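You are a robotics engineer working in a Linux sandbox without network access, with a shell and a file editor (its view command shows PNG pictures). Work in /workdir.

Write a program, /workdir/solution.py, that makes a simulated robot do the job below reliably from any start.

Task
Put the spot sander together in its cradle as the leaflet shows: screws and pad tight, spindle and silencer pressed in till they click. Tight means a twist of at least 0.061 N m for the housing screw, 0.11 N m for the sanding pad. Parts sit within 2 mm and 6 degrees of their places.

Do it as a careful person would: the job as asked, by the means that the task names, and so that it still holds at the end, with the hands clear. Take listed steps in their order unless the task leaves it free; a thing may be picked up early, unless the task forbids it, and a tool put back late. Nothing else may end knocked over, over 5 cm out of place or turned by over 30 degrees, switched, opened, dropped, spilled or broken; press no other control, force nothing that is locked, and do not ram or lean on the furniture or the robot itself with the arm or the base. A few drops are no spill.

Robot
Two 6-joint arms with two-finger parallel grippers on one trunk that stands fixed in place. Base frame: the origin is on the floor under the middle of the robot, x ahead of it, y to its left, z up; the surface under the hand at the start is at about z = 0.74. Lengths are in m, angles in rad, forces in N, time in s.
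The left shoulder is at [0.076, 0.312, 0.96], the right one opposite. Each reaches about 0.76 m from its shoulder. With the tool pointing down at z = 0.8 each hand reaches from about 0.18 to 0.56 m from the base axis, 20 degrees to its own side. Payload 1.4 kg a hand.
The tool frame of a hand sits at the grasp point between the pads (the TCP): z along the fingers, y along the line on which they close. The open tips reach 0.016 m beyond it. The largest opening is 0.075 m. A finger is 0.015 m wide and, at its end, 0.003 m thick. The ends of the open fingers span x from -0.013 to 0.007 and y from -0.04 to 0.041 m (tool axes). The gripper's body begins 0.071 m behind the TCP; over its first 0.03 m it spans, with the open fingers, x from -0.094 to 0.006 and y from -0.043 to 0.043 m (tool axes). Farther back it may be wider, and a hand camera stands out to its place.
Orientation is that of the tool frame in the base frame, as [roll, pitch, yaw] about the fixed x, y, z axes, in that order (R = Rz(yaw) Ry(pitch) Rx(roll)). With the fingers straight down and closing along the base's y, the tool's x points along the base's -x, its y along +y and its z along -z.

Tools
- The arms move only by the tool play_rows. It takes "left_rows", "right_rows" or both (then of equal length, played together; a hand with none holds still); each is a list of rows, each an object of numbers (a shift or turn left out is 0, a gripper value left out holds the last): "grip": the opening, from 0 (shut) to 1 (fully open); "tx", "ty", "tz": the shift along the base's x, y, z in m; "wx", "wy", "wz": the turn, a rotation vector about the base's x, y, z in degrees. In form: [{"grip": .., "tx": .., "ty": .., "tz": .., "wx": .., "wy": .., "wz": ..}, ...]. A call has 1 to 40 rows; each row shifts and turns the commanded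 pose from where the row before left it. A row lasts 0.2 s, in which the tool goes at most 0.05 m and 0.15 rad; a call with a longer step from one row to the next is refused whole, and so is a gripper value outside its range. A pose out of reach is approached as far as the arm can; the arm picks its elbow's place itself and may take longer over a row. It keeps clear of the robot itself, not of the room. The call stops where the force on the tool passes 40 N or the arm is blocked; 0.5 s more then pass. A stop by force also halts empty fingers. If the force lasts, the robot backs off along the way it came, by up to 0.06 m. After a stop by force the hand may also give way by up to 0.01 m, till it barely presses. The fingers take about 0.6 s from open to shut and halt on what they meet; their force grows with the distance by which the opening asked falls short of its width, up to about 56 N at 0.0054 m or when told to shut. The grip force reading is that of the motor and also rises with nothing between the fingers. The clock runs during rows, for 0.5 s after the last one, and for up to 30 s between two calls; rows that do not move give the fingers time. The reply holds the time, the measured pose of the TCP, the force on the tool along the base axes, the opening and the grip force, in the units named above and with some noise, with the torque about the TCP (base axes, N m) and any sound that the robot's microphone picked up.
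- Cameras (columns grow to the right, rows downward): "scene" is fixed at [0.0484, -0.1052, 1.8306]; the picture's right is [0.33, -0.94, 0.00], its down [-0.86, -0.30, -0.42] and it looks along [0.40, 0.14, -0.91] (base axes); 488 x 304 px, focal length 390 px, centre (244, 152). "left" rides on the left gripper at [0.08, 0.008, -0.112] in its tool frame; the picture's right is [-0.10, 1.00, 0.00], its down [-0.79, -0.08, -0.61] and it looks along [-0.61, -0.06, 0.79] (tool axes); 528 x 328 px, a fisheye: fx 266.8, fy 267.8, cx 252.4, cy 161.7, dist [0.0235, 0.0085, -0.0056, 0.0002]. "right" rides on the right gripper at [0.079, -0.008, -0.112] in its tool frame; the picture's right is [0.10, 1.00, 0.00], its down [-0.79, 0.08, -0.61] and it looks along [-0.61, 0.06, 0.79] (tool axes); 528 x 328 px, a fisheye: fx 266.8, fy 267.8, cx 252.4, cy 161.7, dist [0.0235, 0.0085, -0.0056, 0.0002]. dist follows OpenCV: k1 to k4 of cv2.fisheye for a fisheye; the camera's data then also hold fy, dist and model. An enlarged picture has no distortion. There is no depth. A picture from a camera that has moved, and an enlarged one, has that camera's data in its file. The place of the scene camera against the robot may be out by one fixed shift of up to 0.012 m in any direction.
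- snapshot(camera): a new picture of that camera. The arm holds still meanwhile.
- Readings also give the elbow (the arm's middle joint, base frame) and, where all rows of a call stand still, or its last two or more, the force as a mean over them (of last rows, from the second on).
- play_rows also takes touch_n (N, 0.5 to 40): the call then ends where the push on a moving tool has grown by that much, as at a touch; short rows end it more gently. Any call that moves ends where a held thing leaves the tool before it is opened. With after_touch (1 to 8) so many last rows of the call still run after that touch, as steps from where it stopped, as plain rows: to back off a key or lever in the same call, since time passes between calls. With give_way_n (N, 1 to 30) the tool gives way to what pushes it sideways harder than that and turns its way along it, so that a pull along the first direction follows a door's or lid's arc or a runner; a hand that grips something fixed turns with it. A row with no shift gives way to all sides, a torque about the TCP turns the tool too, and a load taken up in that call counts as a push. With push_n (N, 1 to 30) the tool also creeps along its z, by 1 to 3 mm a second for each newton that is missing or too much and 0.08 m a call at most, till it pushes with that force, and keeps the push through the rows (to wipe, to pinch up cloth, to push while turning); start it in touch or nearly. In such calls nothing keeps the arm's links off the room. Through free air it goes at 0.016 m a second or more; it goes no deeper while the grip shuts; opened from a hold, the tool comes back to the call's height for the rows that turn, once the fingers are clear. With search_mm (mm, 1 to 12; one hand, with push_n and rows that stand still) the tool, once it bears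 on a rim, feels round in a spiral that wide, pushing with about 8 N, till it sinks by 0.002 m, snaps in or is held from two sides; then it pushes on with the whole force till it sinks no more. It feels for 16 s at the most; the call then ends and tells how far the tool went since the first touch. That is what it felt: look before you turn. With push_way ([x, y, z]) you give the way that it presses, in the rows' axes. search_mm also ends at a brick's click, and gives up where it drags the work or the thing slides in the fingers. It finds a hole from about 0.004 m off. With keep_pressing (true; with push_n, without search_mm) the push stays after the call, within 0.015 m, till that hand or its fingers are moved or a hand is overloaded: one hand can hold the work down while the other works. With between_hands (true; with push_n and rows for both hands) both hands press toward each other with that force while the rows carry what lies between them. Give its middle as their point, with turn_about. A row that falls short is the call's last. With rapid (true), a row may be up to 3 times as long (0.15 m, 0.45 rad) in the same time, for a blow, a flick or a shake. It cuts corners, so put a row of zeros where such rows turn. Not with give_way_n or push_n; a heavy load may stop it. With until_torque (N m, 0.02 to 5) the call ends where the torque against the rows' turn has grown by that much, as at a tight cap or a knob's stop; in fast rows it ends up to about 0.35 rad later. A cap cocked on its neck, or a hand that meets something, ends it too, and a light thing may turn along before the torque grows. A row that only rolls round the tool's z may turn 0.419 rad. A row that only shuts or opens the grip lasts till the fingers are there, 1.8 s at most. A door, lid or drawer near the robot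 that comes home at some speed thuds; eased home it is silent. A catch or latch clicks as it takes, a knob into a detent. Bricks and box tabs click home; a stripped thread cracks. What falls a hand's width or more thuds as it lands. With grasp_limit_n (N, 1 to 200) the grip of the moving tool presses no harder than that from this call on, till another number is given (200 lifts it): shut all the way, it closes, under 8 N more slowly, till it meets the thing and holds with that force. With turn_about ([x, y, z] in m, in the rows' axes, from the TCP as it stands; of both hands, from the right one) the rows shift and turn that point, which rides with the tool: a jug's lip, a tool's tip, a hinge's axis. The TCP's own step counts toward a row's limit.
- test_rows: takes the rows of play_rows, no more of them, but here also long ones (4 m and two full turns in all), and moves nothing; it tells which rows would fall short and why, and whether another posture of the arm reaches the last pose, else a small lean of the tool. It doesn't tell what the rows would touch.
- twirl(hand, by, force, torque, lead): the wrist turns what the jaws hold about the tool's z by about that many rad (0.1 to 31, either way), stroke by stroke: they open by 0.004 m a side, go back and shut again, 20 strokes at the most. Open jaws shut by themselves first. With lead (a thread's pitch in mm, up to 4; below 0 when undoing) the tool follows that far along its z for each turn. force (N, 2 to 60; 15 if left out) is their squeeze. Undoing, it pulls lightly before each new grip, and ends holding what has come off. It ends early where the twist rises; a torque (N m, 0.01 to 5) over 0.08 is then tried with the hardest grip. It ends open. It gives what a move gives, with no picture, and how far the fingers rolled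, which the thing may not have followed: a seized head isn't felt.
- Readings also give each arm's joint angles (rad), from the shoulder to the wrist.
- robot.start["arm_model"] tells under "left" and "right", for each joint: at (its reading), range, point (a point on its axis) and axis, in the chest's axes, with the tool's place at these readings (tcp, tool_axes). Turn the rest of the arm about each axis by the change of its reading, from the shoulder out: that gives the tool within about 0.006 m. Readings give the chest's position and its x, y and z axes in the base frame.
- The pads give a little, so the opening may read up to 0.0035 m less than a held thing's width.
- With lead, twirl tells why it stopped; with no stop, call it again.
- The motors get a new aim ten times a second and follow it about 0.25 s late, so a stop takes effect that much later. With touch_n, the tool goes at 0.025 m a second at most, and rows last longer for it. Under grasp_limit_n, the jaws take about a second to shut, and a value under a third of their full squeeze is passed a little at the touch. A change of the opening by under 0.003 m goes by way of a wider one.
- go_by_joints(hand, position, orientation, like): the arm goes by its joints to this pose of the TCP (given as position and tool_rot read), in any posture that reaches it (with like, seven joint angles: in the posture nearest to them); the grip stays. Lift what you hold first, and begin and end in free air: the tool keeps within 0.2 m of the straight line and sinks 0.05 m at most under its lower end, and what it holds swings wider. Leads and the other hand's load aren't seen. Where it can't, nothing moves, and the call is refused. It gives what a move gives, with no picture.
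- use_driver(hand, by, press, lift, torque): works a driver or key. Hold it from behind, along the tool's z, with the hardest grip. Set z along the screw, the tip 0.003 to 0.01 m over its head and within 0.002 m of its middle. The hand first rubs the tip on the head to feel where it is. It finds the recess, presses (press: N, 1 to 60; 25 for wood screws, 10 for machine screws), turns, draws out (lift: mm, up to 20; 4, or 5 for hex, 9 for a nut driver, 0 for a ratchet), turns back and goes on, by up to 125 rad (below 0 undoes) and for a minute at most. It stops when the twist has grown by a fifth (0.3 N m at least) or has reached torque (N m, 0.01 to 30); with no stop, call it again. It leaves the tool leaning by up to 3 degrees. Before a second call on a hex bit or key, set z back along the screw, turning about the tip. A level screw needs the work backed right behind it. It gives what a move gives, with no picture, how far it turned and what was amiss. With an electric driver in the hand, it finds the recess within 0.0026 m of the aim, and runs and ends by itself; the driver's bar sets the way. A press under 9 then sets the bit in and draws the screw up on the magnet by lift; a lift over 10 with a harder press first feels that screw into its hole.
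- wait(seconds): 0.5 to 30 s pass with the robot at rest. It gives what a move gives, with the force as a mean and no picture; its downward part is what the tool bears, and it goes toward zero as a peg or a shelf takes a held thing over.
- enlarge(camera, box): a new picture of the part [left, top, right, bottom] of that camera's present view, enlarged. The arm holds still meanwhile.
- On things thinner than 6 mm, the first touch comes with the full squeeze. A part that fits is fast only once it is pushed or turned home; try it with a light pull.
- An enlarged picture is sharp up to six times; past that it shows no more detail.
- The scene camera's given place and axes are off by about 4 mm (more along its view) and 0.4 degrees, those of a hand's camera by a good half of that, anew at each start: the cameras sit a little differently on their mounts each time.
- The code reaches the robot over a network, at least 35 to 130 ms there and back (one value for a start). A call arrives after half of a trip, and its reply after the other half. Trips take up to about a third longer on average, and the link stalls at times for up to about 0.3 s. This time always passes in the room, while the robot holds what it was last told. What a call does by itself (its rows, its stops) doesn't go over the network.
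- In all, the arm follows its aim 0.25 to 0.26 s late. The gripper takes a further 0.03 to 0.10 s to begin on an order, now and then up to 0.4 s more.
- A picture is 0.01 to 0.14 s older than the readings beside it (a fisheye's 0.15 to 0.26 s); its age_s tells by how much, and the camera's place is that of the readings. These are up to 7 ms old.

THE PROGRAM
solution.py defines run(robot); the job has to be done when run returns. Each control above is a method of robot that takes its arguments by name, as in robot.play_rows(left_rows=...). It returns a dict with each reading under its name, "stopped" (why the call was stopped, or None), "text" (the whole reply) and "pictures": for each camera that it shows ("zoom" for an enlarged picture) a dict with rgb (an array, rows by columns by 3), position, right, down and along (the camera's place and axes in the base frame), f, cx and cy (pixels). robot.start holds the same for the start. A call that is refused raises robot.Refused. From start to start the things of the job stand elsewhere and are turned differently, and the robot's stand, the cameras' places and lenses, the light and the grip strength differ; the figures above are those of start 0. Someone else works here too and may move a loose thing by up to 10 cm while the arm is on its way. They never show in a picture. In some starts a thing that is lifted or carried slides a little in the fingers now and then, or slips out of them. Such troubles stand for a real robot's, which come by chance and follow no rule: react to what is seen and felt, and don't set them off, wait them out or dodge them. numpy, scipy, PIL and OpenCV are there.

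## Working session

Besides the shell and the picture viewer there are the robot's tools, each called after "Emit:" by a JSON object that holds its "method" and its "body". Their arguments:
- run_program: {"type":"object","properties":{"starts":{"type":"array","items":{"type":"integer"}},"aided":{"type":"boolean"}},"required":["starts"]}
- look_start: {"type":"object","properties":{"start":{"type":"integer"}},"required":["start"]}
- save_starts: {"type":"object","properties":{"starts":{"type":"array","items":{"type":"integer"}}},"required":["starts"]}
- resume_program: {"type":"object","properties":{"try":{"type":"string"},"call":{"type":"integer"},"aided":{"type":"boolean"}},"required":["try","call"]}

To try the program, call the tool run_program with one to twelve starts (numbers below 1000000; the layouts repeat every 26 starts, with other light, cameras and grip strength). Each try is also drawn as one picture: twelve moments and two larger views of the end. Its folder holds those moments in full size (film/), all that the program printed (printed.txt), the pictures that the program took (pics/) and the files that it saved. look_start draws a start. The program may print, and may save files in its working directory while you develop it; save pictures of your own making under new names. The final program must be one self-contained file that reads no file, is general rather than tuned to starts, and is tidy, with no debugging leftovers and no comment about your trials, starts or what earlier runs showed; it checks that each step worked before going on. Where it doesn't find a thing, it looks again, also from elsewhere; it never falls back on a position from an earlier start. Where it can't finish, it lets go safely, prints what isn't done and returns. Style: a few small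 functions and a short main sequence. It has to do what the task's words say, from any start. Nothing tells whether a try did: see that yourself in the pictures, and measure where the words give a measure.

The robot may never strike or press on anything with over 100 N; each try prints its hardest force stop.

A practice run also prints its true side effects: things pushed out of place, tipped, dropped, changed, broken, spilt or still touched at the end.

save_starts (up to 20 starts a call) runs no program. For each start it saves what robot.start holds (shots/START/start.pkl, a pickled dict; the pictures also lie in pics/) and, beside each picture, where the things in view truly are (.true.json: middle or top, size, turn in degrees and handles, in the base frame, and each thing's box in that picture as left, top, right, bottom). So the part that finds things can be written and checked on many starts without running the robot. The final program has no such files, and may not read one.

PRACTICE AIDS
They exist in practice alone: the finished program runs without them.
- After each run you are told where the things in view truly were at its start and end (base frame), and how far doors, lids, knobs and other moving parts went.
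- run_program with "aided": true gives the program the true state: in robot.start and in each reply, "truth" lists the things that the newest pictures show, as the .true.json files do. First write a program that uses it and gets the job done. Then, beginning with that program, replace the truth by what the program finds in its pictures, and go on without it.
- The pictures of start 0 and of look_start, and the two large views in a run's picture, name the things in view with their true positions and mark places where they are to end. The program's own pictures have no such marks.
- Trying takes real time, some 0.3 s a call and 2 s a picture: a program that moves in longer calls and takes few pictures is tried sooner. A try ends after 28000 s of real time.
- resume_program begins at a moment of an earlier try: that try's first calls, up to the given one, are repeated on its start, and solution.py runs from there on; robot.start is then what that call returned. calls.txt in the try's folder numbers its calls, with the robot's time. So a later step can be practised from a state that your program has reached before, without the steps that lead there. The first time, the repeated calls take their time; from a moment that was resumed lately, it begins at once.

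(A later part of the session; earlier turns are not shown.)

View /workdir/v/a.png

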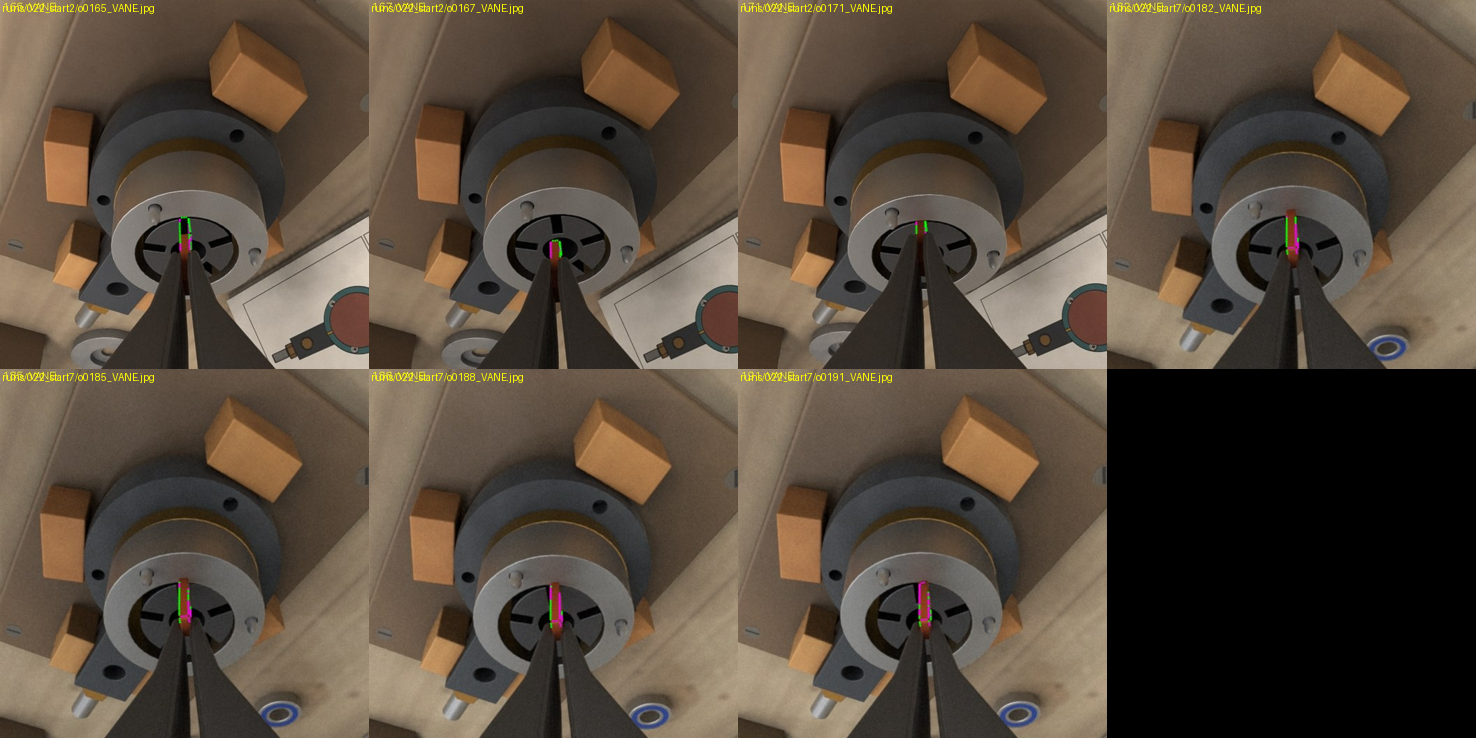

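```bash
cd /workdir; ls; ls src tools; wc -l src/*; cat tools/mk.sh; cat tools/x9.py
```

```text
old
pics
runs
shots
solution.py
src
start0
tools
v
src:
a_kin.py
b_shape.py
c_models.py
d_vision.py
e_arm.py
f_plan.py
g_bench.py
h_hands.py
i_steps.py
j_survey.py
k_main.py

tools:
an1.py
an10.py
an11.py
an12.py
an13.py
an14.py
an15.py
an16.py
an2.py
an3.py
an4.py
an5.py
an6.py
an7.py
an8.py
an9.py
bp.py
cr.py
dev.py
downs.py
e2.py
e3.py
e4.py
ed.py
ex.py
ff.py
ff2.py
kin0.py
lay.py
lay2.py
lays.py
lib.py
mk.sh
mont.py
pf.py
pf2.py
pf3.py
pf4.py
sim.py
t1.py
t2.py
t3.py
t4.py
v1.py
x1.py
x2.py
x3.py
x4.py
x5.py
x6.py
x7.py
x8.py
x9.py
  140 src/a_kin.py
  139 src/b_shape.py
  140 src/c_models.py
  208 src/d_vision.py
  282 src/e_arm.py
  167 src/f_plan.py
  196 src/g_bench.py
  304 src/h_hands.py
   97 src/i_steps.py
  139 src/j_survey.py
  120 src/k_main.py
 1932 total
#!/bin/bash
cd /workdir; cat src/[a-y]_*.py tools/dev.py "$@" > solution.py; python3 -c "compile(open('solution.py').read(),'s','exec')"
TRIES=5
def before(b,k):
    global TRIES,VERBOSE
    if k>=21: TRIES=2;VERBOSE=True
```

```bash
cd /workdir; cat src/e_arm.py src/f_plan.py
```

```text
# ---------------------------------------------------------------- an arm and where its hand truly is

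class Trouble(Exception):
    """A step did not work."""


class Calibration:
    """A Kalman filter for the errors of an arm's readings.

    Its state: for each joint an offset, a passing error, a gain, a sag and a backlash; then the place of
    the base in the bench frame and a turn of the camera on its mount.
    """
    PASSING = np.array([1.5, 1.5, 2.5, 4, 2.5, 4]) * 1e-3
    USUAL = np.array([0, 0.9, 1.5, 0.6, 0, 0])
    BACKLASH = np.array([2.9, 1.5, 1.8, 2, 2, 2.4]) * 1e-3
    FRICTION = np.array([3.5, 6, 4, 3, 2, 3]) * 1e-3

    def __init__(self, hand, base):
        self.hand, self.lash, self.drag = hand, np.zeros(6), np.zeros(6)
        self.x = np.r_[np.zeros(12), np.zeros(12), -self.BACKLASH, base, np.zeros(3)]
        self.P = np.diag(np.r_[[0.05] * 6, self.PASSING, [0.012] * 6, 0, [0.05] * 4, 0, [0.0007] * 6,
                               0.008, 0.008, 0.004, [0.004] * 3] ** 2)

    @property
    def base(self):
        return self.x[30:33]

    def terms(self, q, lash):
        return np.ones(6), np.ones(6), q - self.USUAL, levers(q), self.lash if lash is None else lash

    def true_joints(self, q, lash=None):
        return q + sum(term * x for term, x in zip(self.terms(q, lash), self.x[:30].reshape(5, 6)))

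    def true_pose(self, q):
        return shifted(forward(self.hand, self.true_joints(q)), self.base)

    def read_joints(self, T, lash=None):
        """What the joints read with the tool truly at T."""
        true = q = joints(self.hand, shifted(T, -self.base))
        for _ in range(3):
            q = q + true - self.true_joints(q, lash)
        return q

    def follow(self, change):
        """Takes a change of the joints' aims through their friction and their backlash."""
        pull = self.drag + change
        self.drag = np.clip(pull, -self.FRICTION, self.FRICTION)
        self.lash = np.clip(self.lash + (pull - self.drag) / self.BACKLASH, -1, 1)

    def moved(self, change):
        keep = np.ones(len(self.x))
        keep[6:12] = np.exp(-np.linalg.norm(change) / 0.4 - 0.02)
        self.x, self.P = self.x * keep, self.P * np.outer(keep, keep)
        self.P[6:12, 6:12] += np.diag((1 - keep[6:12] ** 2) * self.PASSING ** 2)

    def effect(self, q, camera, p):
        """How each state shifts and turns what the camera places at p."""
        _, points, axes = linkage(self.hand, self.true_joints(q))
        about_joints = np.vstack([np.cross(axes, p - points - self.base).T, axes.T])
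        about_camera = np.vstack([np.cross(camera[:3, :3].T, p - camera[:3, 3]).T, camera[:3, :3]])
        return np.hstack([*(about_joints * term for term in self.terms(q, None)), np.eye(6, 3), about_camera])

    def correct(self, q, camera, seen, known, cov):
        """Learns from a fit of a thing whose pose is known to cov, and returns the thing's likeliest pose."""
        H = self.effect(q, camera, seen.T[:3, 3])
        miss = gap(seen.T, known)
        rough = doubt(*(0.1 + 0.06 * np.linalg.norm(miss.reshape(2, 3), axis=1) / (MM, DEG)))
        weight = np.linalg.inv(H @ self.P @ H.T + 2 * seen.cov + rough + cov)
        gain = self.P @ H.T @ weight
        self.x, self.P = self.x + gain @ miss, self.P - gain @ H @ self.P
        return nudged(known, -cov @ weight @ miss)


def fisheye_pixel(picture, d):
    off_axis = np.hypot(d[0], d[1])
    a = np.arctan2(off_axis, d[2])
    r = a * np.polyval([*picture['dist'][::-1], 1], a * a) / max(off_axis, 1e-9)
    return np.array([picture['cx'] + picture['f'] * r * d[0], picture['cy'] + picture['fy'] * r * d[1]])


class Arm:
    """An arm. It comes to every exact place from above and with each joint from the same side, so that
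    friction and backlash always leave about the same lead between a joint's aim and its reading."""
    SIDES = np.array([-1, 1, 1, -1, -1, -1])
    ASIDE = np.array([14, 12, 14, 4, 11, 13]) * 1e-3
    STIFFNESS = np.array([80, 80, 80, 10, 10, 10])

    def __init__(self, robot, hand, base):
        self.robot, self.hand, self.model = robot, hand, Calibration(hand, base)
        self.q, self.held, self.in_hand, self.clicked = None, None, None, False
        self.lead = self.SIDES * np.array([4.5, 6, 3, 3, 2, 3]) * 1e-3
        self.take(robot.start)
        self.aim = forward(hand, self.q)
        picture = robot.start['pictures'][hand]
        self.lens = self.mount = inv(self.aim) @ camera_pose(picture)
        self.optics = {k: picture[k] for k in ('f', 'fy', 'cx', 'cy', 'dist')} | {'size': np.array(picture['rgb'].shape[1::-1])}

    def read(self, T):
        q = joints(self.hand, T)
        if self.q is not None:
            self.model.moved(q - self.q)
        self.q, self.pinned = q, None

    def take(self, reply):
        h = self.hand
        self.read(pose(reply[h + '_position'], Rotation.from_euler('xyz', reply[h + '_tool_rot']).as_matrix()))
        self.width = reply[h + '_grip_width']
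        self.clicked |= any(line.startswith('heard') and ('snap' in line or 'click' in line) for line in reply.get('text', '').splitlines())

    @property
    def T(self):
        return self.pinned if self.pinned is not None else self.model.true_pose(self.q)

    @property
    def camera(self):
        return self.T @ self.lens @ pose(R=rot(self.model.x[33:]))

    def slack(self, T):
        q = self.model.read_joints(T)
        return np.minimum(slack(q), slack(self.model.true_joints(q)))

    def bearing(self, p):
        """The direction in which the arm reaches out to p."""
        out = p - self.model.base - SHOULDER[self.hand]
        return np.arctan2(out[1], out[0])

    def play(self, aims, width=None, **options):
        """Plays a row for each commanded pose; returns why the call was stopped, if it was."""
        for first in range(0, len(aims), 40):
            rows, played = [], [self.aim]
            for aim in aims[first:first + 40]:
                d = gap(played[-1], aim)
                shift, turn = d[:3].round(4), (d[3:] / DEG).round(1)
                played.append(nudged(played[-1], np.r_[shift, turn * DEG]))
                rows.append(dict(zip(('tx', 'ty', 'tz', 'wx', 'wy', 'wz'), np.r_[shift, turn].tolist())))
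                if width is not None:
                    rows[-1]['grip'] = float(np.clip(width / WIDEST, 0, 1))
            try:
                reply = self.robot.play_rows(**{self.hand + '_rows': rows}, **options)
            except self.robot.Refused as refusal:
                raise Trouble(f'the {self.hand} arm refused a move: {refusal}')
            for change in np.diff(joints(self.hand, np.array(played)), axis=0):
                self.model.follow(change)
            self.take(reply)
            self.aim = forward(self.hand, self.q) if reply['stopped'] else played[-1]
            if reply['stopped']:
                break
        stopped = str(reply['stopped'] or '')
        if self.held and ('left the tool' in stopped or self.width < self.held.hold.width / 2):
            part, self.held = self.held, None
            raise Trouble(f'the {part.name} slipped out of the fingers')
        return stopped

    def grip(self, width, **options):
        return self.play([self.aim], width, **options)

    def strain(self, q, force):
        """How far the joints' aims must lead for the fingertips to bear on something with that force."""
        T, points, axes = linkage(self.hand, self.model.true_joints(q))
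        return np.cross(axes, carry(T, [0, 0, 0.013]) - points) @ force / self.STIFFNESS

    def aim_for(self, T):
        q = self.model.read_joints(T, self.SIDES)
        return q + self.lead + self.strain(q, UP * (self.held.weight if self.held else 0))

    def aims_along(self, poses):
        """Joint aims that lead the tool along these poses, whichever way each joint then turns."""
        sides = np.tanh(np.gradient(self.model.read_joints(poses), axis=0) / 0.004)
        return self.model.read_joints(poses, sides) + self.lead + (sides - self.SIDES) * self.model.FRICTION

    def move(self, aims, step=0.04, **options):
        """Goes through these joint aims, in rows at most a step long."""
        aims = [joints(self.hand, self.aim), *aims]
        return self.play([T for a, b in zip(aims, aims[1:]) for T in sweep(self.hand, a, b, step)], **options)

    def go(self, *poses, **options):
        return self.move([self.aim_for(T) for T in (*poses, poses[-1])], **options)

    def rise(self, by, step=0.012):
        self.go(self.T, *climb(self, self.T, self.T[2, 3] + by), step=step)

    def press(self, q, force):
        """Bears down with that force at the place where these joint aims would hold the tool."""
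        return self.move([q + self.strain(q, -force * UP)] * 2, 0.005)

    def wiggle(self, size):
        """Circles with the wrist about the present aim, outward and in again."""
        q, turns = joints(self.hand, self.aim), np.arange(1, 24) * np.pi / 4
        self.move([q + size * np.sin(a / 6) ** 0.5 * np.array([0, 0, 0, np.cos(a), np.sin(a), np.sin(a / 1.5)]) for a in turns] + [q])

    def shove(self, by, step):
        """Moves the present aim so that a free tool would shift by that much."""
        self.move([joints(self.hand, self.aim) + self.aim_for(shifted(self.T, by)) - self.aim_for(self.T)] * 2, step)

    def drop(self, T, high=0.01, fine=False):
        """Joint aims that come down to T from that much higher. In a fine drop the shoulder does not turn."""
        aims = [self.aim_for(shifted(T, up * UP)) for up in (high, 6.6 * MM, 3.3 * MM, 0, 0)]
        return [aims[0] - self.SIDES * self.ASIDE * (np.arange(6) >= fine)] * 2 + aims

    def change_for(self, T, fine=False):
        """The change of the joints that takes the tool to T; a fine one leaves the shoulder's turn to the wrist."""
        change = self.model.read_joints(T) - self.model.read_joints(self.T)
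        if not fine:
            return change
        _, points, axes = linkage(self.hand, self.q)
        tip = carry(forward(self.hand, self.q) @ self.in_hand, [0, 0, 0])
        J = np.vstack([np.cross(axes, tip - points).T / (0.1 * MM), axes.T / (0.5 * DEG)])
        return np.r_[0, np.linalg.lstsq(J[:, 1:], J @ change, rcond=None)[0]]

    def settle(self, T, high, within=1.5 * MM, tries=5):
        """Drops to T until the readings agree; tells whether they roughly do."""
        for k in range(tries):
            aims = self.drop(T, high)
            self.move(aims[2:3] * (k > 0) + aims, 0.02)
            miss = gap(self.T, T)
            self.lead += np.clip(self.change_for(T), -0.012, 0.012) * (0.5 if k else 0.7)
            off = max(np.hypot(*miss[:2]), abs(miss[2]))
            if off < within * (1 + k / 5):
                break
        return off < 4 * MM

    def body(self):
        """The hand's shapes, each with its pose."""
        return [(shape, self.T @ at) for shape, at in fingers(self.width) + [(PALM, np.eye(4))]]

    def limbs(self):
        """The whole arm as obstacles to the other."""
        _, points, _ = linkage(self.hand, self.model.true_joints(self.q))
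        line = [a + (b - a) * k for a, b in ((points[2], points[3]), (points[3], points[4])) for k in (0, 0.25, 0.5, 0.75)]
        return self.body() + [(CAMERA, self.T)] + [(LINK, pose(p + self.model.base)) for p in line]

    def look(self, p, radius):
        """An enlarged picture of the ball of that radius around p."""
        d = carry(inv(self.camera), p)
        return self.enlarge(fisheye_pixel(self.optics, d), np.clip(self.optics['f'] * radius / np.linalg.norm(d), 30, 160))

    def enlarge(self, middle, half):
        middle = np.clip(middle, half, self.optics['size'] - half)
        picture = self.robot.enlarge(camera=self.hand, box=np.r_[middle - half, middle + half].tolist())['pictures']['zoom']
        self.read(camera_pose(picture) @ inv(self.mount))
        view = View(picture, self.camera)
        view.blockers = [(shape, T, 1.2 * MM) for shape, T in self.body()]
        return view

    def learn(self, view, seen, known, cov=np.zeros((6, 6))):
        """Corrects the arm's errors, and the view's pose, by a fit in that view."""
        before, self.pinned = self.camera, None
        T = self.model.correct(self.q, view.T, seen, known, cov)
        view.shift(self.camera @ inv(before))
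        return T

    def pin(self, view, T):
        """Takes the view's exact pose, and with it the tool's until the arm moves."""
        change = T @ inv(view.T)
        self.pinned = change @ self.T
        view.shift(change)

    def find_fingers(self):
        """Places the camera against the open fingers."""
        view = self.look(carry(self.T, [0, 0, -0.003]), 0.058)
        view.T, view.blockers, group = self.mount, [], fingers(self.width)
        found = search(view, group, np.eye(4), doubt(5, 0.2), 0.009)
        if found.match > 0.6:
            self.lens = inv(found.T) @ self.mount
        return found.match > 0.6


WIDEST = 0.075


def sweep(hand, a, b, step):
    """Tool poses along the straight way between two sets of joint angles, at most a step apart."""
    count = 1
    while True:
        poses = [forward(hand, a + (b - a) * k / count) for k in range(count + 1)]
        gaps = np.array([gap(A, B) for A, B in zip(poses, poses[1:])])
        most = max(np.linalg.norm(gaps[:, :3], axis=1).max() / step, np.linalg.norm(gaps[:, 3:], axis=1).max() / 0.14)
        if most <= 1:
            return poses[1:]
        count = int(count * most) + 1


# ---------------------------------------------------------------- parts, and the ways to hold them

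LEANS = np.arange(-30, 55, 6) * DEG
HEADINGS = np.arange(0, 360, 4) * DEG


Hold = namedtuple('Hold', 'width low force')
Seat = namedtuple('Seat', 'mate pose depth stop fast')
Rack = namedtuple('Rack', 'thing pose')


def hold(width, low, force=40):
    """A hold across a width, with the fingertips so far above the part's foot (mm), and its squeeze."""
    return Hold(width * MM, low * MM, force)


def seat(mate, pose, depth, stop=0, fast=None):
    """A pose on a mate. The part enters a depth above it and is let go a stop above it (mm); fast is what then holds it."""
    return Seat(mate, pose, depth * MM, stop * MM, fast)


def lying(tilt, middle, height):
    """The rest of a long part that lies tilted that much, with the point that far up its axis at that height (mm)."""
    return pose(height * MM * UP, rot((0, tilt * DEG, 0))) @ flat(0, 0, -middle * MM)


def grasps_for(low, leans=LEANS, headings=HEADINGS, inset=0):
    """Tool poses in a part's frame, by lean and heading; the part's axis crosses the pads near their lowest corner."""
    def grasp(heading, lean):
        aside = 2.8 * MM * np.clip(lean / (25 * DEG), -1, 1)
        height = low + (5 * MM - abs(aside)) * abs(np.sin(lean))
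        return tool(height * UP, heading, lean) @ flat(-0.55 * MM - aside, 0, inset - 0.016)
    return np.array([[grasp(heading, lean) for heading in headings] for lean in leans])


class Thing:
    """Something on the bench; it has a place once it has been found. It looks the same after a turn by its period
    (0 if round), and may lie on the table in any of its rests."""

    def __init__(self, name, shape, period=0, place=None, rack=None, rests=(np.eye(4),)):
        self.name, self.shape, self.period, self.rests = name, shape, period * DEG, rests
        self.place, self.rack, self.home, self.sits = place, rack, rack, None
        self.group = [(shape, np.eye(4))]

    @property
    def T(self):
        if self.sits is not None:
            return self.seat.mate.T @ self.sits
        if self.rack:
            return None if self.rack.thing.T is None else self.rack.thing.T @ self.rack.pose
        return self.place

    goal = T


class Part(Thing):
    """A part of the sander. It lies loose or stands in a rack, until it sits on its mate; its weight is in N."""

    def __init__(self, name, shape, period, weight, hold, seat, play=(0.3, 0.5), rack=None, rests=(np.eye(4),), **ways):
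        super().__init__(name, shape, period, None, rack, rests)
        self.weight, self.hold, self.seat = weight, hold, seat
        self.play = doubt((play[0], play[0], 0.1), (0.1, 0.1, play[1]))
        self.grasps = grasps_for(hold.low, **ways) if hold else None

    @property
    def goal(self):
        mate = self.seat.mate
        return (mate.goal if mate.sits is None else mate.T) @ self.seat.pose

    def seats(self):
        """The poses on its mate that are as good as each other."""
        return np.array([self.seat.pose @ flat(yaw=a) for a in np.arange(0, 6.28, self.period or 4 * DEG)])

    def balls(self):
        """Balls that fill its round or boxed outline."""
        balls = []
        for s in self.shape.solids:
            r, z0, z1 = s[2:] if s.ndim == 1 else (self.shape.high[0], self.shape.low[2], self.shape.high[2])
            size = min(r, (z1 - z0) / 2, 4 * MM)
            for z in np.linspace(z0 + size, z1 - size, int((z1 - z0) / 0.008) + 1):
                for ring in {r - size, (r - size) / 2}:
                    balls += [(*polar(ring, a), z, size) for a in np.linspace(0, 360, int(ring / MM) + 1, endpoint=False)]
        return np.array(balls)


def clearance(poses, balls, obstacles, most=0.02, floor=-np.inf):
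    """For each tool pose, how far the balls stay from the obstacles, up to `most`."""
    points, found = carry(poses, balls[:, :3]), np.full(len(poses), most)
    low, high = points.min(1), points.max(1)
    for shape, T in obstacles:
        corners = carry(T, np.array(np.meshgrid(*zip(shape.low, shape.high))).reshape(3, -1).T)
        a, b = corners.min(0) - most, corners.max(0) + most
        if ((low < b + 0.04) & (high > a - 0.04)).all(1).any():
            i, j = np.nonzero(((points > a - balls[:, 3:]) & (points < b + balls[:, 3:])).all(2))
            np.minimum.at(found, i, shape.distance(carry(inv(T), points[i, j]), floor - T[2, 3]) - balls[j, 3])
    return found


def reach_ease(arm, tools, rise):
    """How easily the arm takes these tool poses, and the same a rise higher; minus infinity if it can't."""
    room = np.minimum(arm.slack(tools), arm.slack(shifted(tools, rise * UP)) + 0.02)
    q = arm.model.read_joints(tools)
    camera = carry(tools, [arm.lens[:3, 3]])[..., 0, 2]
    lean = np.arcsin(np.clip(-tools[..., 2, 0], -1, 1))
    roll = np.abs(tools[..., 2, 1])
    ease = np.minimum(room, 0.3) / 0.3 - 0.7 * np.abs(lean - 12 * DEG) - 0.1 * np.abs(q[..., 5]) - roll
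    return np.where((room > 0.06) & (camera > 0.022) & (roll < 0.45), ease - 30 * np.maximum(0.035 - camera, 0), -np.inf)


def hold_ease(arm, tools, width, rise, obstacles, floor=-np.inf):
    """reach_ease, counting also how much room the hand has there and on its way up."""
    ease = reach_ease(arm, tools, rise)
    tips = [(x, side * (width + OPENING) / 2, 0.016) for x in (-4.5 * MM, 5.6 * MM) for side in (-1, 1)]
    ease[carry(tools, tips)[..., 2].min(-1) < 0] = -np.inf
    able = ease > -np.inf
    if able.any():
        room = np.min([clearance(shifted(tools[able], up * UP), hand_balls(w), obstacles, 7 * MM, floor)
                       for up, w in ((0, width), (0, width + OPENING), (0.015, width + OPENING), (0.035, width + OPENING))], 0)
        ease[able] += np.where(room > 0.3 * MM, 1.5 * np.sqrt(np.maximum(room, 0) / (7 * MM)) - 1.5, -np.inf)
    return ease


OPENING = 9 * MM


def any_turn(part, ease):
    """For each grasp, the best ease among the turns that leave the part looking the same."""
    steps = round(part.period / (2 * np.pi) * ease.shape[1]) or 1
    return np.max([np.roll(ease, k, 1) for k in range(0, ease.shape[1], steps)], 0)


def both(a, b):
    return np.minimum(a, b) + 0.2 * np.maximum(np.maximum(a, b), -9)


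# ---------------------------------------------------------------- ways through the air

def raised(arm, T, height):
    """T lifted to that height, and drawn in toward the shoulder as far as the reach demands."""
    a = arm.bearing(T[:3, 3])
    poses = np.array([shifted(T, [-k * np.cos(a), -k * np.sin(a), height - T[2, 3]]) for k in np.arange(0, 0.2, 0.004)])
    room = arm.slack(poses)
    return poses[np.argmax(np.minimum(room, 0.04))]


def climb(arm, T, height):
    return [raised(arm, T, z) for z in np.linspace(T[2, 3], height, max(int((height - T[2, 3]) / 0.02 + 1.9), 0))[1:]]


def route(arm, goal, balls, obstacles):
    """The lowest way to the goal that keeps clear: the poses of its climb, and those of its descent."""
    best = (-np.inf, [], [goal])
    for height in (0, 0.07, 0.1, 0.13, 0.16, 0.19, 0.23):
        up, down = climb(arm, arm.T, height), climb(arm, goal, height)[::-1] + [goal]
        q = joints(arm.hand, shifted(np.array([arm.T] + up + down), -arm.model.base))
        poses = shifted(np.array([T for a, b in zip(q, q[1:]) for T in sweep(arm.hand, a, b, 0.012)]), arm.model.base)
        poses = np.array([arm.T, *poses])
        room = clearance(poses, balls, obstacles)
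        room = np.minimum(room, (carry(poses, balls[:, :3])[..., 2] - balls[:, 3]).min(1))
        gone = np.r_[0, np.cumsum(np.linalg.norm(np.diff(poses[:, :3, 3], axis=0), axis=1))]
        need = np.minimum(np.minimum(room[0] + 0.12 * gone, room[-1] + 0.12 * (gone[-1] - gone)) - 2.5 * MM, 0.015)
        best = max(best, ((room - need).min() - 0.002 * height, up, down), key=lambda way: way[0])
        if (room >= need).all():
            return up, down
    return best[1:]
```

```bash
cd /workdir; cat src/g_bench.py src/j_survey.py
```

```text
# ---------------------------------------------------------------- the bench with its parts, and both arms

def at(x, y, z, degrees=0):
    return flat(x * MM, y * MM, z * MM, degrees * DEG)


def level(T, z=0.0):
    return flat(*T[:2, 3], z, yaw_of(T))


def resting(T, rest):
    """A measured pose, put at the height and the tilt of that rest."""
    return flat(*T[:2, 3], rest[2, 3], yaw_of(T @ inv(rest))) @ pose(R=rest[:3, :3])


AHEAD = np.array([0.5, 0.0, TABLE])
SLOTS = [at(*polar(12.4, a), 2, a) for a in range(0, 360, 72)]


class Bench:
    """The things and both arms. Until the cradle is found, the bench frame stands straight ahead of the robot."""

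    def __init__(self, robot):
        self.robot = robot
        self.arms = [Arm(robot, hand, -AHEAD) for hand in ('left', 'right')]
        self.busy = self.arms[0]
        self.cradle = cradle = Thing('cradle', CRADLE, place=np.eye(4))
        self.trunk = Thing('trunk', TRUNK, place=flat(*-AHEAD[:2]))
        self.racks = vanes, screws, pads = Thing('vane rack', VANE_RACK), Thing('screw rack', SCREW_RACK), Thing('pad rack', PAD_RACK)
        self.leaflet = Thing('leaflet', LEAFLET)
        self.fixtures = [cradle, self.trunk, *self.racks, Thing('key', HEX_KEY, rack=Rack(pads, np.eye(4))), self.leaflet]
        self.head = head = Part('head', HEAD, 360, 0, None, seat(cradle, np.eye(4), 0), (0.5, 0.7))
        self.bronze = Part('bronze plate', BRONZE_PLATE, 360, 2, hold(56, 2.2), seat(head, at(0, 0, 38), 34))
        self.rotor = Part('rotor', ROTOR, 72, 1, hold(32, 12), seat(self.bronze, at(0, 0, 6, -90), 2), (0.6, 4))
        self.cylinder = Part('cylinder', CYLINDER, 360, 2.4, hold(56, 10), seat(head, at(0, 0, 46), 26))
        self.vanes = [Part('vane', VANE, 180, 0, hold(2.9, 11.5, 20), seat(self.rotor, slot, 20, 11), (1, 2),
                           Rack(vanes, at(0, y, 7)), headings=(0, np.pi)) for slot, y in zip(SLOTS, VANE_PLACES)]
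        self.grey = Part('grey plate', GREY_PLATE, 360, 1, hold(56, 2.2), seat(head, at(0, 0, 66), 6))
        self.bearings = [Part('first bearing', BEARING, 0, 0.3, hold(28, 4.4), seat(head, at(0, 0, 35), 3, 1)),
                         Part('second bearing', BEARING, 0, 0.3, hold(28, 4.4), seat(self.grey, at(0, 0, 3), 5, 2.5))]
        self.housing = Part('housing', HOUSING, 360, 2.3, hold(36, 46, 50), seat(head, at(0, 0, 38), 36), (0.4, 1))
        self.screws = [Part('screw', SCREW, 0, 0.1, hold(8, 48.5), seat(self.housing, at(*hole, -6.2), 50, 5.2, 'thread'),
                            rack=Rack(screws, at(0, y, 9))) for hole, y in zip(SCREW_HOLES, SCREW_PLACES)]
        self.spindle = Part('spindle', SPINDLE, 0, 2, hold(40, 67, 50), seat(self.housing, at(0, 0, -3.9), 59.5, 2, 'click'),
                            rests=[lying(76.2, 38, 14)], leans=np.arange(-102, 103, 6) * DEG, inset=5 * MM)
        self.silencer = Part('silencer', SILENCER, 0, 0.3, hold(13.9, 18), seat(head, at(*SILENCER_HOLE, 28.7), 8, 1.5, 'click'),
                             rack=Rack(screws, at(0, -2, 36)))
        self.pad = Part('pad', PAD, 0, 0.4, hold(62, 17), seat(self.spindle, at(0, 0, 68), 8, 6, 'thread'), rack=Rack(pads, at(0, 45, 36)))
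        self.parts = [head, self.bearings[0], self.bronze, self.rotor, self.cylinder, *self.vanes, self.grey, self.bearings[1],
                      self.housing, *self.screws, self.spindle, self.silencer, self.pad]
        head.sits = head.seat.pose

    def centre_on(self, p):
        """Moves the bench frame to that point of the table."""
        self.trunk.place = shifted(self.trunk.place, -p)
        for arm in self.arms:
            arm.model.base[:] -= p

    def free_slots(self, *taken):
        taken = [vane.seat.pose for vane in self.vanes if vane.sits is not None or vane in taken]
        return [slot for slot in SLOTS if all(np.linalg.norm(gap(slot, T)[:3]) > 5 * MM for T in taken)]

    def standing_in(self, rack):
        return [rack] + [part for part in self.parts if part.rack and part.rack.thing is rack]

    def other(self, arm):
        return self.arms[arm is self.arms[0]]

    def obstacles(self, *left_out):
        left_out += tuple(arm.held for arm in self.arms)
        return [(t.shape, t.T) for t in self.fixtures + self.parts if t.T is not None and t not in left_out]

    def sander(self):
        """The cradle and what is fitted in it so far."""
        return [self.cradle] + [p for p in self.parts if p.sits is not None]

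    def travel(self, arm, goal, width=None):
        self.busy, balls = arm, hand_balls(max(arm.width, width or 0))
        if arm.held:
            own = arm.held.balls()
            balls = np.vstack([balls, np.c_[carry(arm.in_hand, own[:, :3]), own[:, 3]]])
        up, down = route(arm, goal, balls, self.obstacles() + self.other(arm).limbs())
        if arm.go(*up, *up[-1:], *down[:1], *down, width=width) or np.linalg.norm(gap(arm.T, goal)[:3]) > 0.035:
            raise Trouble(f'the {arm.hand} arm was stopped on its way')

    def park(self, arm):
        side = 1 if arm.hand == 'left' else -1
        T = tool(np.array([0.29, 0.35 * side, 0.94]) + arm.model.base, 0.2 * side, 10 * DEG)
        if np.linalg.norm(gap(arm.T, T)[:3]) > 0.03:
            self.travel(arm, T)

    def look(self, arm, p, radius, *subjects):
        """A view in which all but the subjects block the sight."""
        view = arm.look(p, radius)
        things = self.obstacles(*subjects) + self.other(arm).body()
        things += [(a.held.shape, a.T @ a.in_hand) for a in self.arms if a.held and a.held not in subjects]
        view.blockers += [(shape, T, 1.5 * MM) for shape, T in things]
        return view

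    def viewpoint(self, arm, p, distance, offset=0.0, lean=10 * DEG):
        """The tool pose nearest to that lean from which the camera has p in sight, clear of the fingers."""
        for lean in np.arange(lean, 60 * DEG, 4 * DEG):
            T = tool((0, 0, 0), arm.bearing(p) + offset, lean)
            T = shifted(T, p - carry(T @ arm.lens, [0, -distance * np.sin(12 * DEG), distance * np.cos(12 * DEG)]))
            while clearance(T[None], hand_balls(WIDEST), self.obstacles())[0] < 0.015 or T[2, 3] < 0.04:
                T = shifted(T, 0.01 * UP)
            if arm.slack(T) > 0.3:
                break
        return T

    def sight_on(self, arm, things, p, radius, reach, cov=np.zeros((6, 6))):
        """Corrects the arm by a look at things that stand together, the first of them at a place known to cov.
        Returns the view, placed where they show it to be."""
        base = things[0]
        for wider in (1, 1.5):
            view = self.look(arm, np.array(p), radius * wider, *things)
            for farther in (1, 2.5):
                found = search(view, [(t.shape, inv(base.T) @ t.T) for t in things], base.T,
                               doubt(10, min(150 * reach * farther, 4)), reach * farther, enough=0.65)
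                if found.match > 0.5:
                    break
            if found.match > 0.42:
                seen_from = inv(found.T) @ view.T
                base.place = arm.learn(view, found, base.T, cov)
                arm.pin(view, base.T @ seen_from)
                return view
        raise Trouble(f'the {base.name} is out of sight')

    def sight(self, arm, p=(0, -0.005, 0.04), radius=0.075, reach=0.008):
        return self.sight_on(arm, self.sander(), p, radius, reach)

    def refit(self, view, part, among, cov, reach=0):
        """Measures in such a view how one of those things stands, with all that sits on it."""
        others, own = view.blockers, [t for t in among if t is part or t.sits is not None and t.seat.mate is part]
        group = [(t.shape, inv(part.T) @ t.T) for t in own]
        view.blockers = others + [(t.shape, t.T, 0.3 * MM) for t in among if t not in own]
        found = search(view, group, part.T, cov, reach, enough=0.6) if reach else fit([view], group, part.T, cov, (6, 4, 3, 2))
        view.blockers = others
        return found

    def locate(self, arm, part, reach):
        """Measures where a part stands in its rack, or lies within reach of where it was; tells whether it showed."""
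        if part.rack:
            return self.locate_in_rack(arm, part, reach)
        middle = carry(part.T, part.shape.middle)
        view = self.look(arm, middle, part.shape.radius + reach + 0.004, part)
        fits = []
        for turn in (0, 8, -8, 16, -16) if part.T[2, 2] < 0.9 else (0,):
            fits.append(search(view, part.group, turned(part.T, middle, turn * DEG), doubt(10, (3, 3, 10)), reach, part.period, 0.7))
            if fits[-1].match > 0.6:
                break
        found = max(fits, key=lambda found: found.match)
        if found.match > 0.5:
            part.place = arm.learn(view, found, resting(found.T, part.T), doubt((100, 100, 0.2), (0.2, 0.2, 90)))
        return found.match > 0.5

    def locate_in_rack(self, arm, part, reach):
        rack, top = part.rack.thing, carry(part.T, part.shape.high * UP * 0.7)
        if rack is self.cradle:
            view = self.sight(arm, (top + 0.03 * UP) / 2, 0.07 + part.shape.high[0] / 2)
            found = self.refit(view, part, self.sander() + [part], doubt(2, (3, 3, 5)), 0.005)
        else:
            view = self.sight_on(arm, self.standing_in(rack), top, 0.055, reach, doubt((3, 3, 0.1), (0.1, 0.1, 0.5)))
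            found = self.refit(view, part, self.standing_in(rack), doubt((0.4, 0.4, 0.15), (0.5, 0.5, 1)))
        log('   in rack', found.match, fmt(gap(part.T, found.T)), fp(rack.T))
        if found.match > 0.4:
            part.rack = Rack(rack, inv(rack.T) @ found.T)
        return found.match > 0.4

    def seat_ease(self, arm, part, tools):
        """How easily the arm takes the part in with the tool at these poses, which are for the part fully home."""
        floor = part.goal[2, 3] + part.seat.stop + part.hold.low + 3 * MM
        rise = part.seat.depth - part.seat.stop + 0.012
        ease = hold_ease(arm, shifted(tools, part.seat.stop * UP), part.hold.width, rise, self.obstacles(part), floor)
        return ease - np.maximum(np.arccos(np.minimum(-tools[..., 2, 2], 1)) - 20 * DEG, 0)

    def goal_ease(self, arm, part):
        if part in self.vanes:
            return np.max([any_turn(part, self.seat_ease(arm, part, self.rotor.T @ slot @ part.grasps)) for slot in self.free_slots()], 0)
        return any_turn(part, self.seat_ease(arm, part, part.goal @ part.grasps))

    def pick_ease(self, arm, part):
        tools, obstacles = part.T @ part.grasps, self.obstacles(part)
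        ease = hold_ease(arm, tools, part.hold.width, 0.03, obstacles)
        able = ease > -np.inf
        cameras = carry(shifted(tools[able], hover(part) * UP), [arm.lens[:3, 3]])[:, 0]
        top = carry(part.T, part.shape.middle) + UP * (part.shape.high[2] - part.shape.middle[2]) * part.T[2, 2]
        ease[able] -= 2 * hidden_from(top, cameras, [(shape, T, 0.4 * part.hold.width * (top[2] < 0.025)) for shape, T in obstacles])
        return ease


def hover(part):
    """How far over its grasp the hand stands to look at a part."""
    return (part.shape.high[2] - part.hold.low + 0.02) if part.T[2, 2] > 0.9 else 0.045


# ---------------------------------------------------------------- finding things on the table

CELL = 0.1
CELLS = np.array([(x, y, 0) for x in np.arange(0.28, 0.85, CELL) for y in np.arange(-0.65, 0.66, CELL)])
LOOKOUTS = [(x, y * side, distance, lean) for y in (0.27, 0.08, 0.46) for side in (1, -1)
            for x, distance, lean in ((0.38, 0.36, -5), (0.63, 0.44, 16))]


def from_above(views, middle, size=1200, pixel=0.6 * MM):
    """Views from one place of a camera, joined into one that looks straight down on the table round the middle."""
    eye = views[0].T[:3, 3]
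    T = pose(eye, np.diag([1.0, -1.0, -1.0]))
    cx, cy = (eye - middle)[:2] * [1, -1] / pixel + size / 2
    lens = np.array([[eye[2] / pixel, 0, cx - 0.5], [0, eye[2] / pixel, cy - 0.5], [0, 0, 1]])
    rgb = np.full((size, size, 3), np.median(views[0].rgb, (0, 1)), np.uint8)
    for view in views:
        own = np.array([[view.f, 0, view.centre[0]], [0, view.f, view.centre[1]], [0, 0, 1]])
        cv2.warpPerspective(view.rgb, own @ view.T[:3, :3].T @ T[:3, :3] @ np.linalg.inv(lens), (size, size), rgb,
                            cv2.INTER_LINEAR | cv2.WARP_INVERSE_MAP, cv2.BORDER_TRANSPARENT)
    joined = View(dict(rgb=rgb, f=lens[0, 0], cx=cx, cy=cy), T)
    joined.blockers = views[0].blockers
    return joined


def overview(bench, lookout, calibrated=True):
    """A hand's view of the table from one of the lookouts, and the cells of the table that it shows."""
    x, y, distance, lean = lookout
    arm = bench.arms[y < 0]
    middle = np.array([x, y, TABLE]) + arm.model.base
    bench.park(bench.other(arm))
    bench.travel(arm, bench.viewpoint(arm, middle, distance, 0, lean * DEG), 0)
    if calibrated:
        with suppress(Trouble):
            bench.sight(arm, radius=0.11, reach=0.015)
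    width, height = arm.optics['size']
    views = [arm.enlarge(np.array([arm.optics['cx'] + k * 0.25 * width, 0]), 0.28 * height) for k in (-1, 1, 0)]
    cells = CELLS + TABLE * UP + arm.model.base
    shown = np.any([view.inside(view.pixels(cells), -60) for view in views], 0) & (np.abs(cells - middle).max(1) < 0.36)
    return from_above(views, middle), cells[shown]


def spot(view, group, rests, period, cells, slack=1, count=4):
    """The best few fits of a group that lies, in one of its rests, somewhere in these cells."""
    eye, guesses, blockers = view.T[:3, 3], [], view.blockers
    view.blockers = []
    for rest in rests:
        middle = carry(rest, group[0][0].middle)
        middle[2] = max(middle[2], 0.8 * carry(rest, group[0][0].high * UP)[2])
        for turn in np.arange(0, 360, 12) * DEG if rest[2, 2] < 0.9 else (0,):
            for cell in cells:
                T, p = flat(*cell[:2], 0, turn) @ shifted(rest, -middle * [1, 1, 0]), np.array([*cell[:2], middle[2]])
                score, shift = best_shifts(view, group, T, 0.55 * CELL * view.f / carry(inv(view.T), p)[2])[0]
                ray = view.rays(view.pixels(p) + shift)
                moved = eye + ray * (p[2] - eye[2]) / ray[2]
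                guesses.append((score, moved, shifted(T, moved - p)))
    view.blockers, fits, taken = blockers, [], []
    for _, p, T in sorted(guesses, key=lambda guess: -guess[0]):
        if len(fits) < count and sum(np.linalg.norm(p - other) < 0.02 for other in taken) < 1 + (T[2, 2] < 0.9):
            found = search(view, group, T, doubt((10, 10, 3 * slack), (slack, slack, 8)), 0.006, period, 0.6)
            view.blockers, shown = [], found.count
            shown /= max(len(view.edges(group, found.T, -1e9)), 1)
            view.blockers = blockers
            fits.append((found.match * min(shown + 0.3, 1), resting(found.T, T)))
            taken.append(p)
    return fits


def find_cradle(bench):
    """Puts the bench frame on the cradle, as the scene camera shows it or else a hand's."""
    def scene():
        picture = bench.robot.start['pictures']['scene']
        view = View(picture)
        half = min(0.3 * view.f / np.linalg.norm(AHEAD - view.T[:3, 3]), view.size.min() / 2)
        middle = np.clip(view.pixels(AHEAD), half, view.size - half)
        view = View(bench.robot.enlarge(camera='scene', box=np.r_[middle - half, middle + half].tolist())['pictures']['zoom'])
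        view.T = shifted(view.T, -AHEAD)
        cells = CELLS + TABLE * UP - AHEAD
        return view, cells[view.inside(view.pixels(cells), 0)]
    group = [(thing.shape, thing.T) for thing in bench.sander()]
    for lookout in (None, *LOOKOUTS[4:8]):
        view, cells = overview(bench, lookout, False) if lookout else scene()
        match, T = max(spot(view, group, [np.eye(4)], 0, cells, 4 if lookout else 1), key=lambda found: found[0], default=(0, None))
        log('cradle', match, fp(T))
        if match > 0.42:
            return bench.centre_on(T[:3, 3])
    raise Trouble('the cradle is not to be seen')


def find_leaflet(bench):
    """Places the leaflet, a white A3 sheet that leans back behind the cradle, where the scene picture shows its rim best."""
    view = View(bench.robot.start['pictures']['scene'])
    view.T = shifted(view.T, bench.arms[0].model.base)
    white = view.tone.min(2)

    def rim(inset):
        corners = np.array([(1, 1), (1, -1), (-1, -1), (-1, 1)]) * (np.array([0.1485, 0.21]) - inset) + [0.1485, 0]
        up, across = np.vstack(np.linspace(corners, np.roll(corners, 1, 0), 16, endpoint=False)).T
        return np.c_[up * np.sin(30 * DEG), across, up * np.cos(30 * DEG)]
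    best = np.array([0.2, 0, 0])
    for reach, steps in (((0.15, 0.3, 0.42), (25, 49, 17)), ((0.012, 0.012, 0.05), (9, 9, 9))):
        places = best + np.stack(np.meshgrid(*map(np.linspace, np.negative(reach), reach, steps)), -1).reshape(-1, 3)
        poses = np.array([flat(x, y, 0, yaw) for x, y, yaw in places])
        inner, outer = (view.pixels(carry(poses, rim(inset))) for inset in (0.007, -0.007))
        step = np.clip(view.sample(white, inner) - view.sample(white, outer), -0.4, 0.4) * view.inside(outer, 0)
        best = places[step.mean(1).argmax()]
    bench.leaflet.place = flat(*best[:2], 0, best[2])
    log('leaflet', step.mean(1).max(), fp(bench.leaflet.T))


def is_free(bench, thing, T):
    """Whether a thing could lie at T without reaching into another."""
    core = carry(T, thing.shape.middle)[None] + np.array([(*polar(0.5 * thing.shape.high[0], a), 0) for a in range(0, 360, 60)])
    return clearance(np.eye(4)[None], np.c_[core, np.zeros(6)], bench.obstacles(thing))[0] > 0


def survey(bench, things, near=None):
    """Finds these racks and loose parts, from one lookout after another, the nearest to a given point first."""
    lookouts, sightings = LOOKOUTS, []
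    if near is not None:
        lookouts = sorted(lookouts, key=lambda lookout: np.hypot(*(near - bench.arms[0].model.base)[:2] - lookout[:2]))
    for thing in things:
        thing.place = None
    for k, lookout in enumerate(lookouts):
        view, cells = overview(bench, lookout)
        view.blockers = view.blockers + [(shape, T, 1.5 * MM) for shape, T in bench.obstacles()]
        for thing in {thing.shape: thing for thing in things if thing.place is None}.values():
            group = thing.group + [(part.shape, part.rack.pose) for part in bench.standing_in(thing)[1:]]
            sightings += [(match, thing.shape, T) for match, T in spot(view, group, thing.rests, thing.period, cells)]
        for match, shape, T in sorted(sightings, key=lambda sighting: -sighting[0]):
            thing = next((thing for thing in things if thing.shape is shape and thing.place is None), None)
            if thing and match > (0.62 if k < 3 else 0.5 if k < len(lookouts) - 1 else 0.42) and is_free(bench, thing, T):
                thing.place = T
                log('   found', k, thing.name, match, fp(T))
        missing = [thing.name for thing in things if thing.place is None]
        if not missing:
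            return
    raise Trouble('not to be seen: ' + ', '.join(missing))
```

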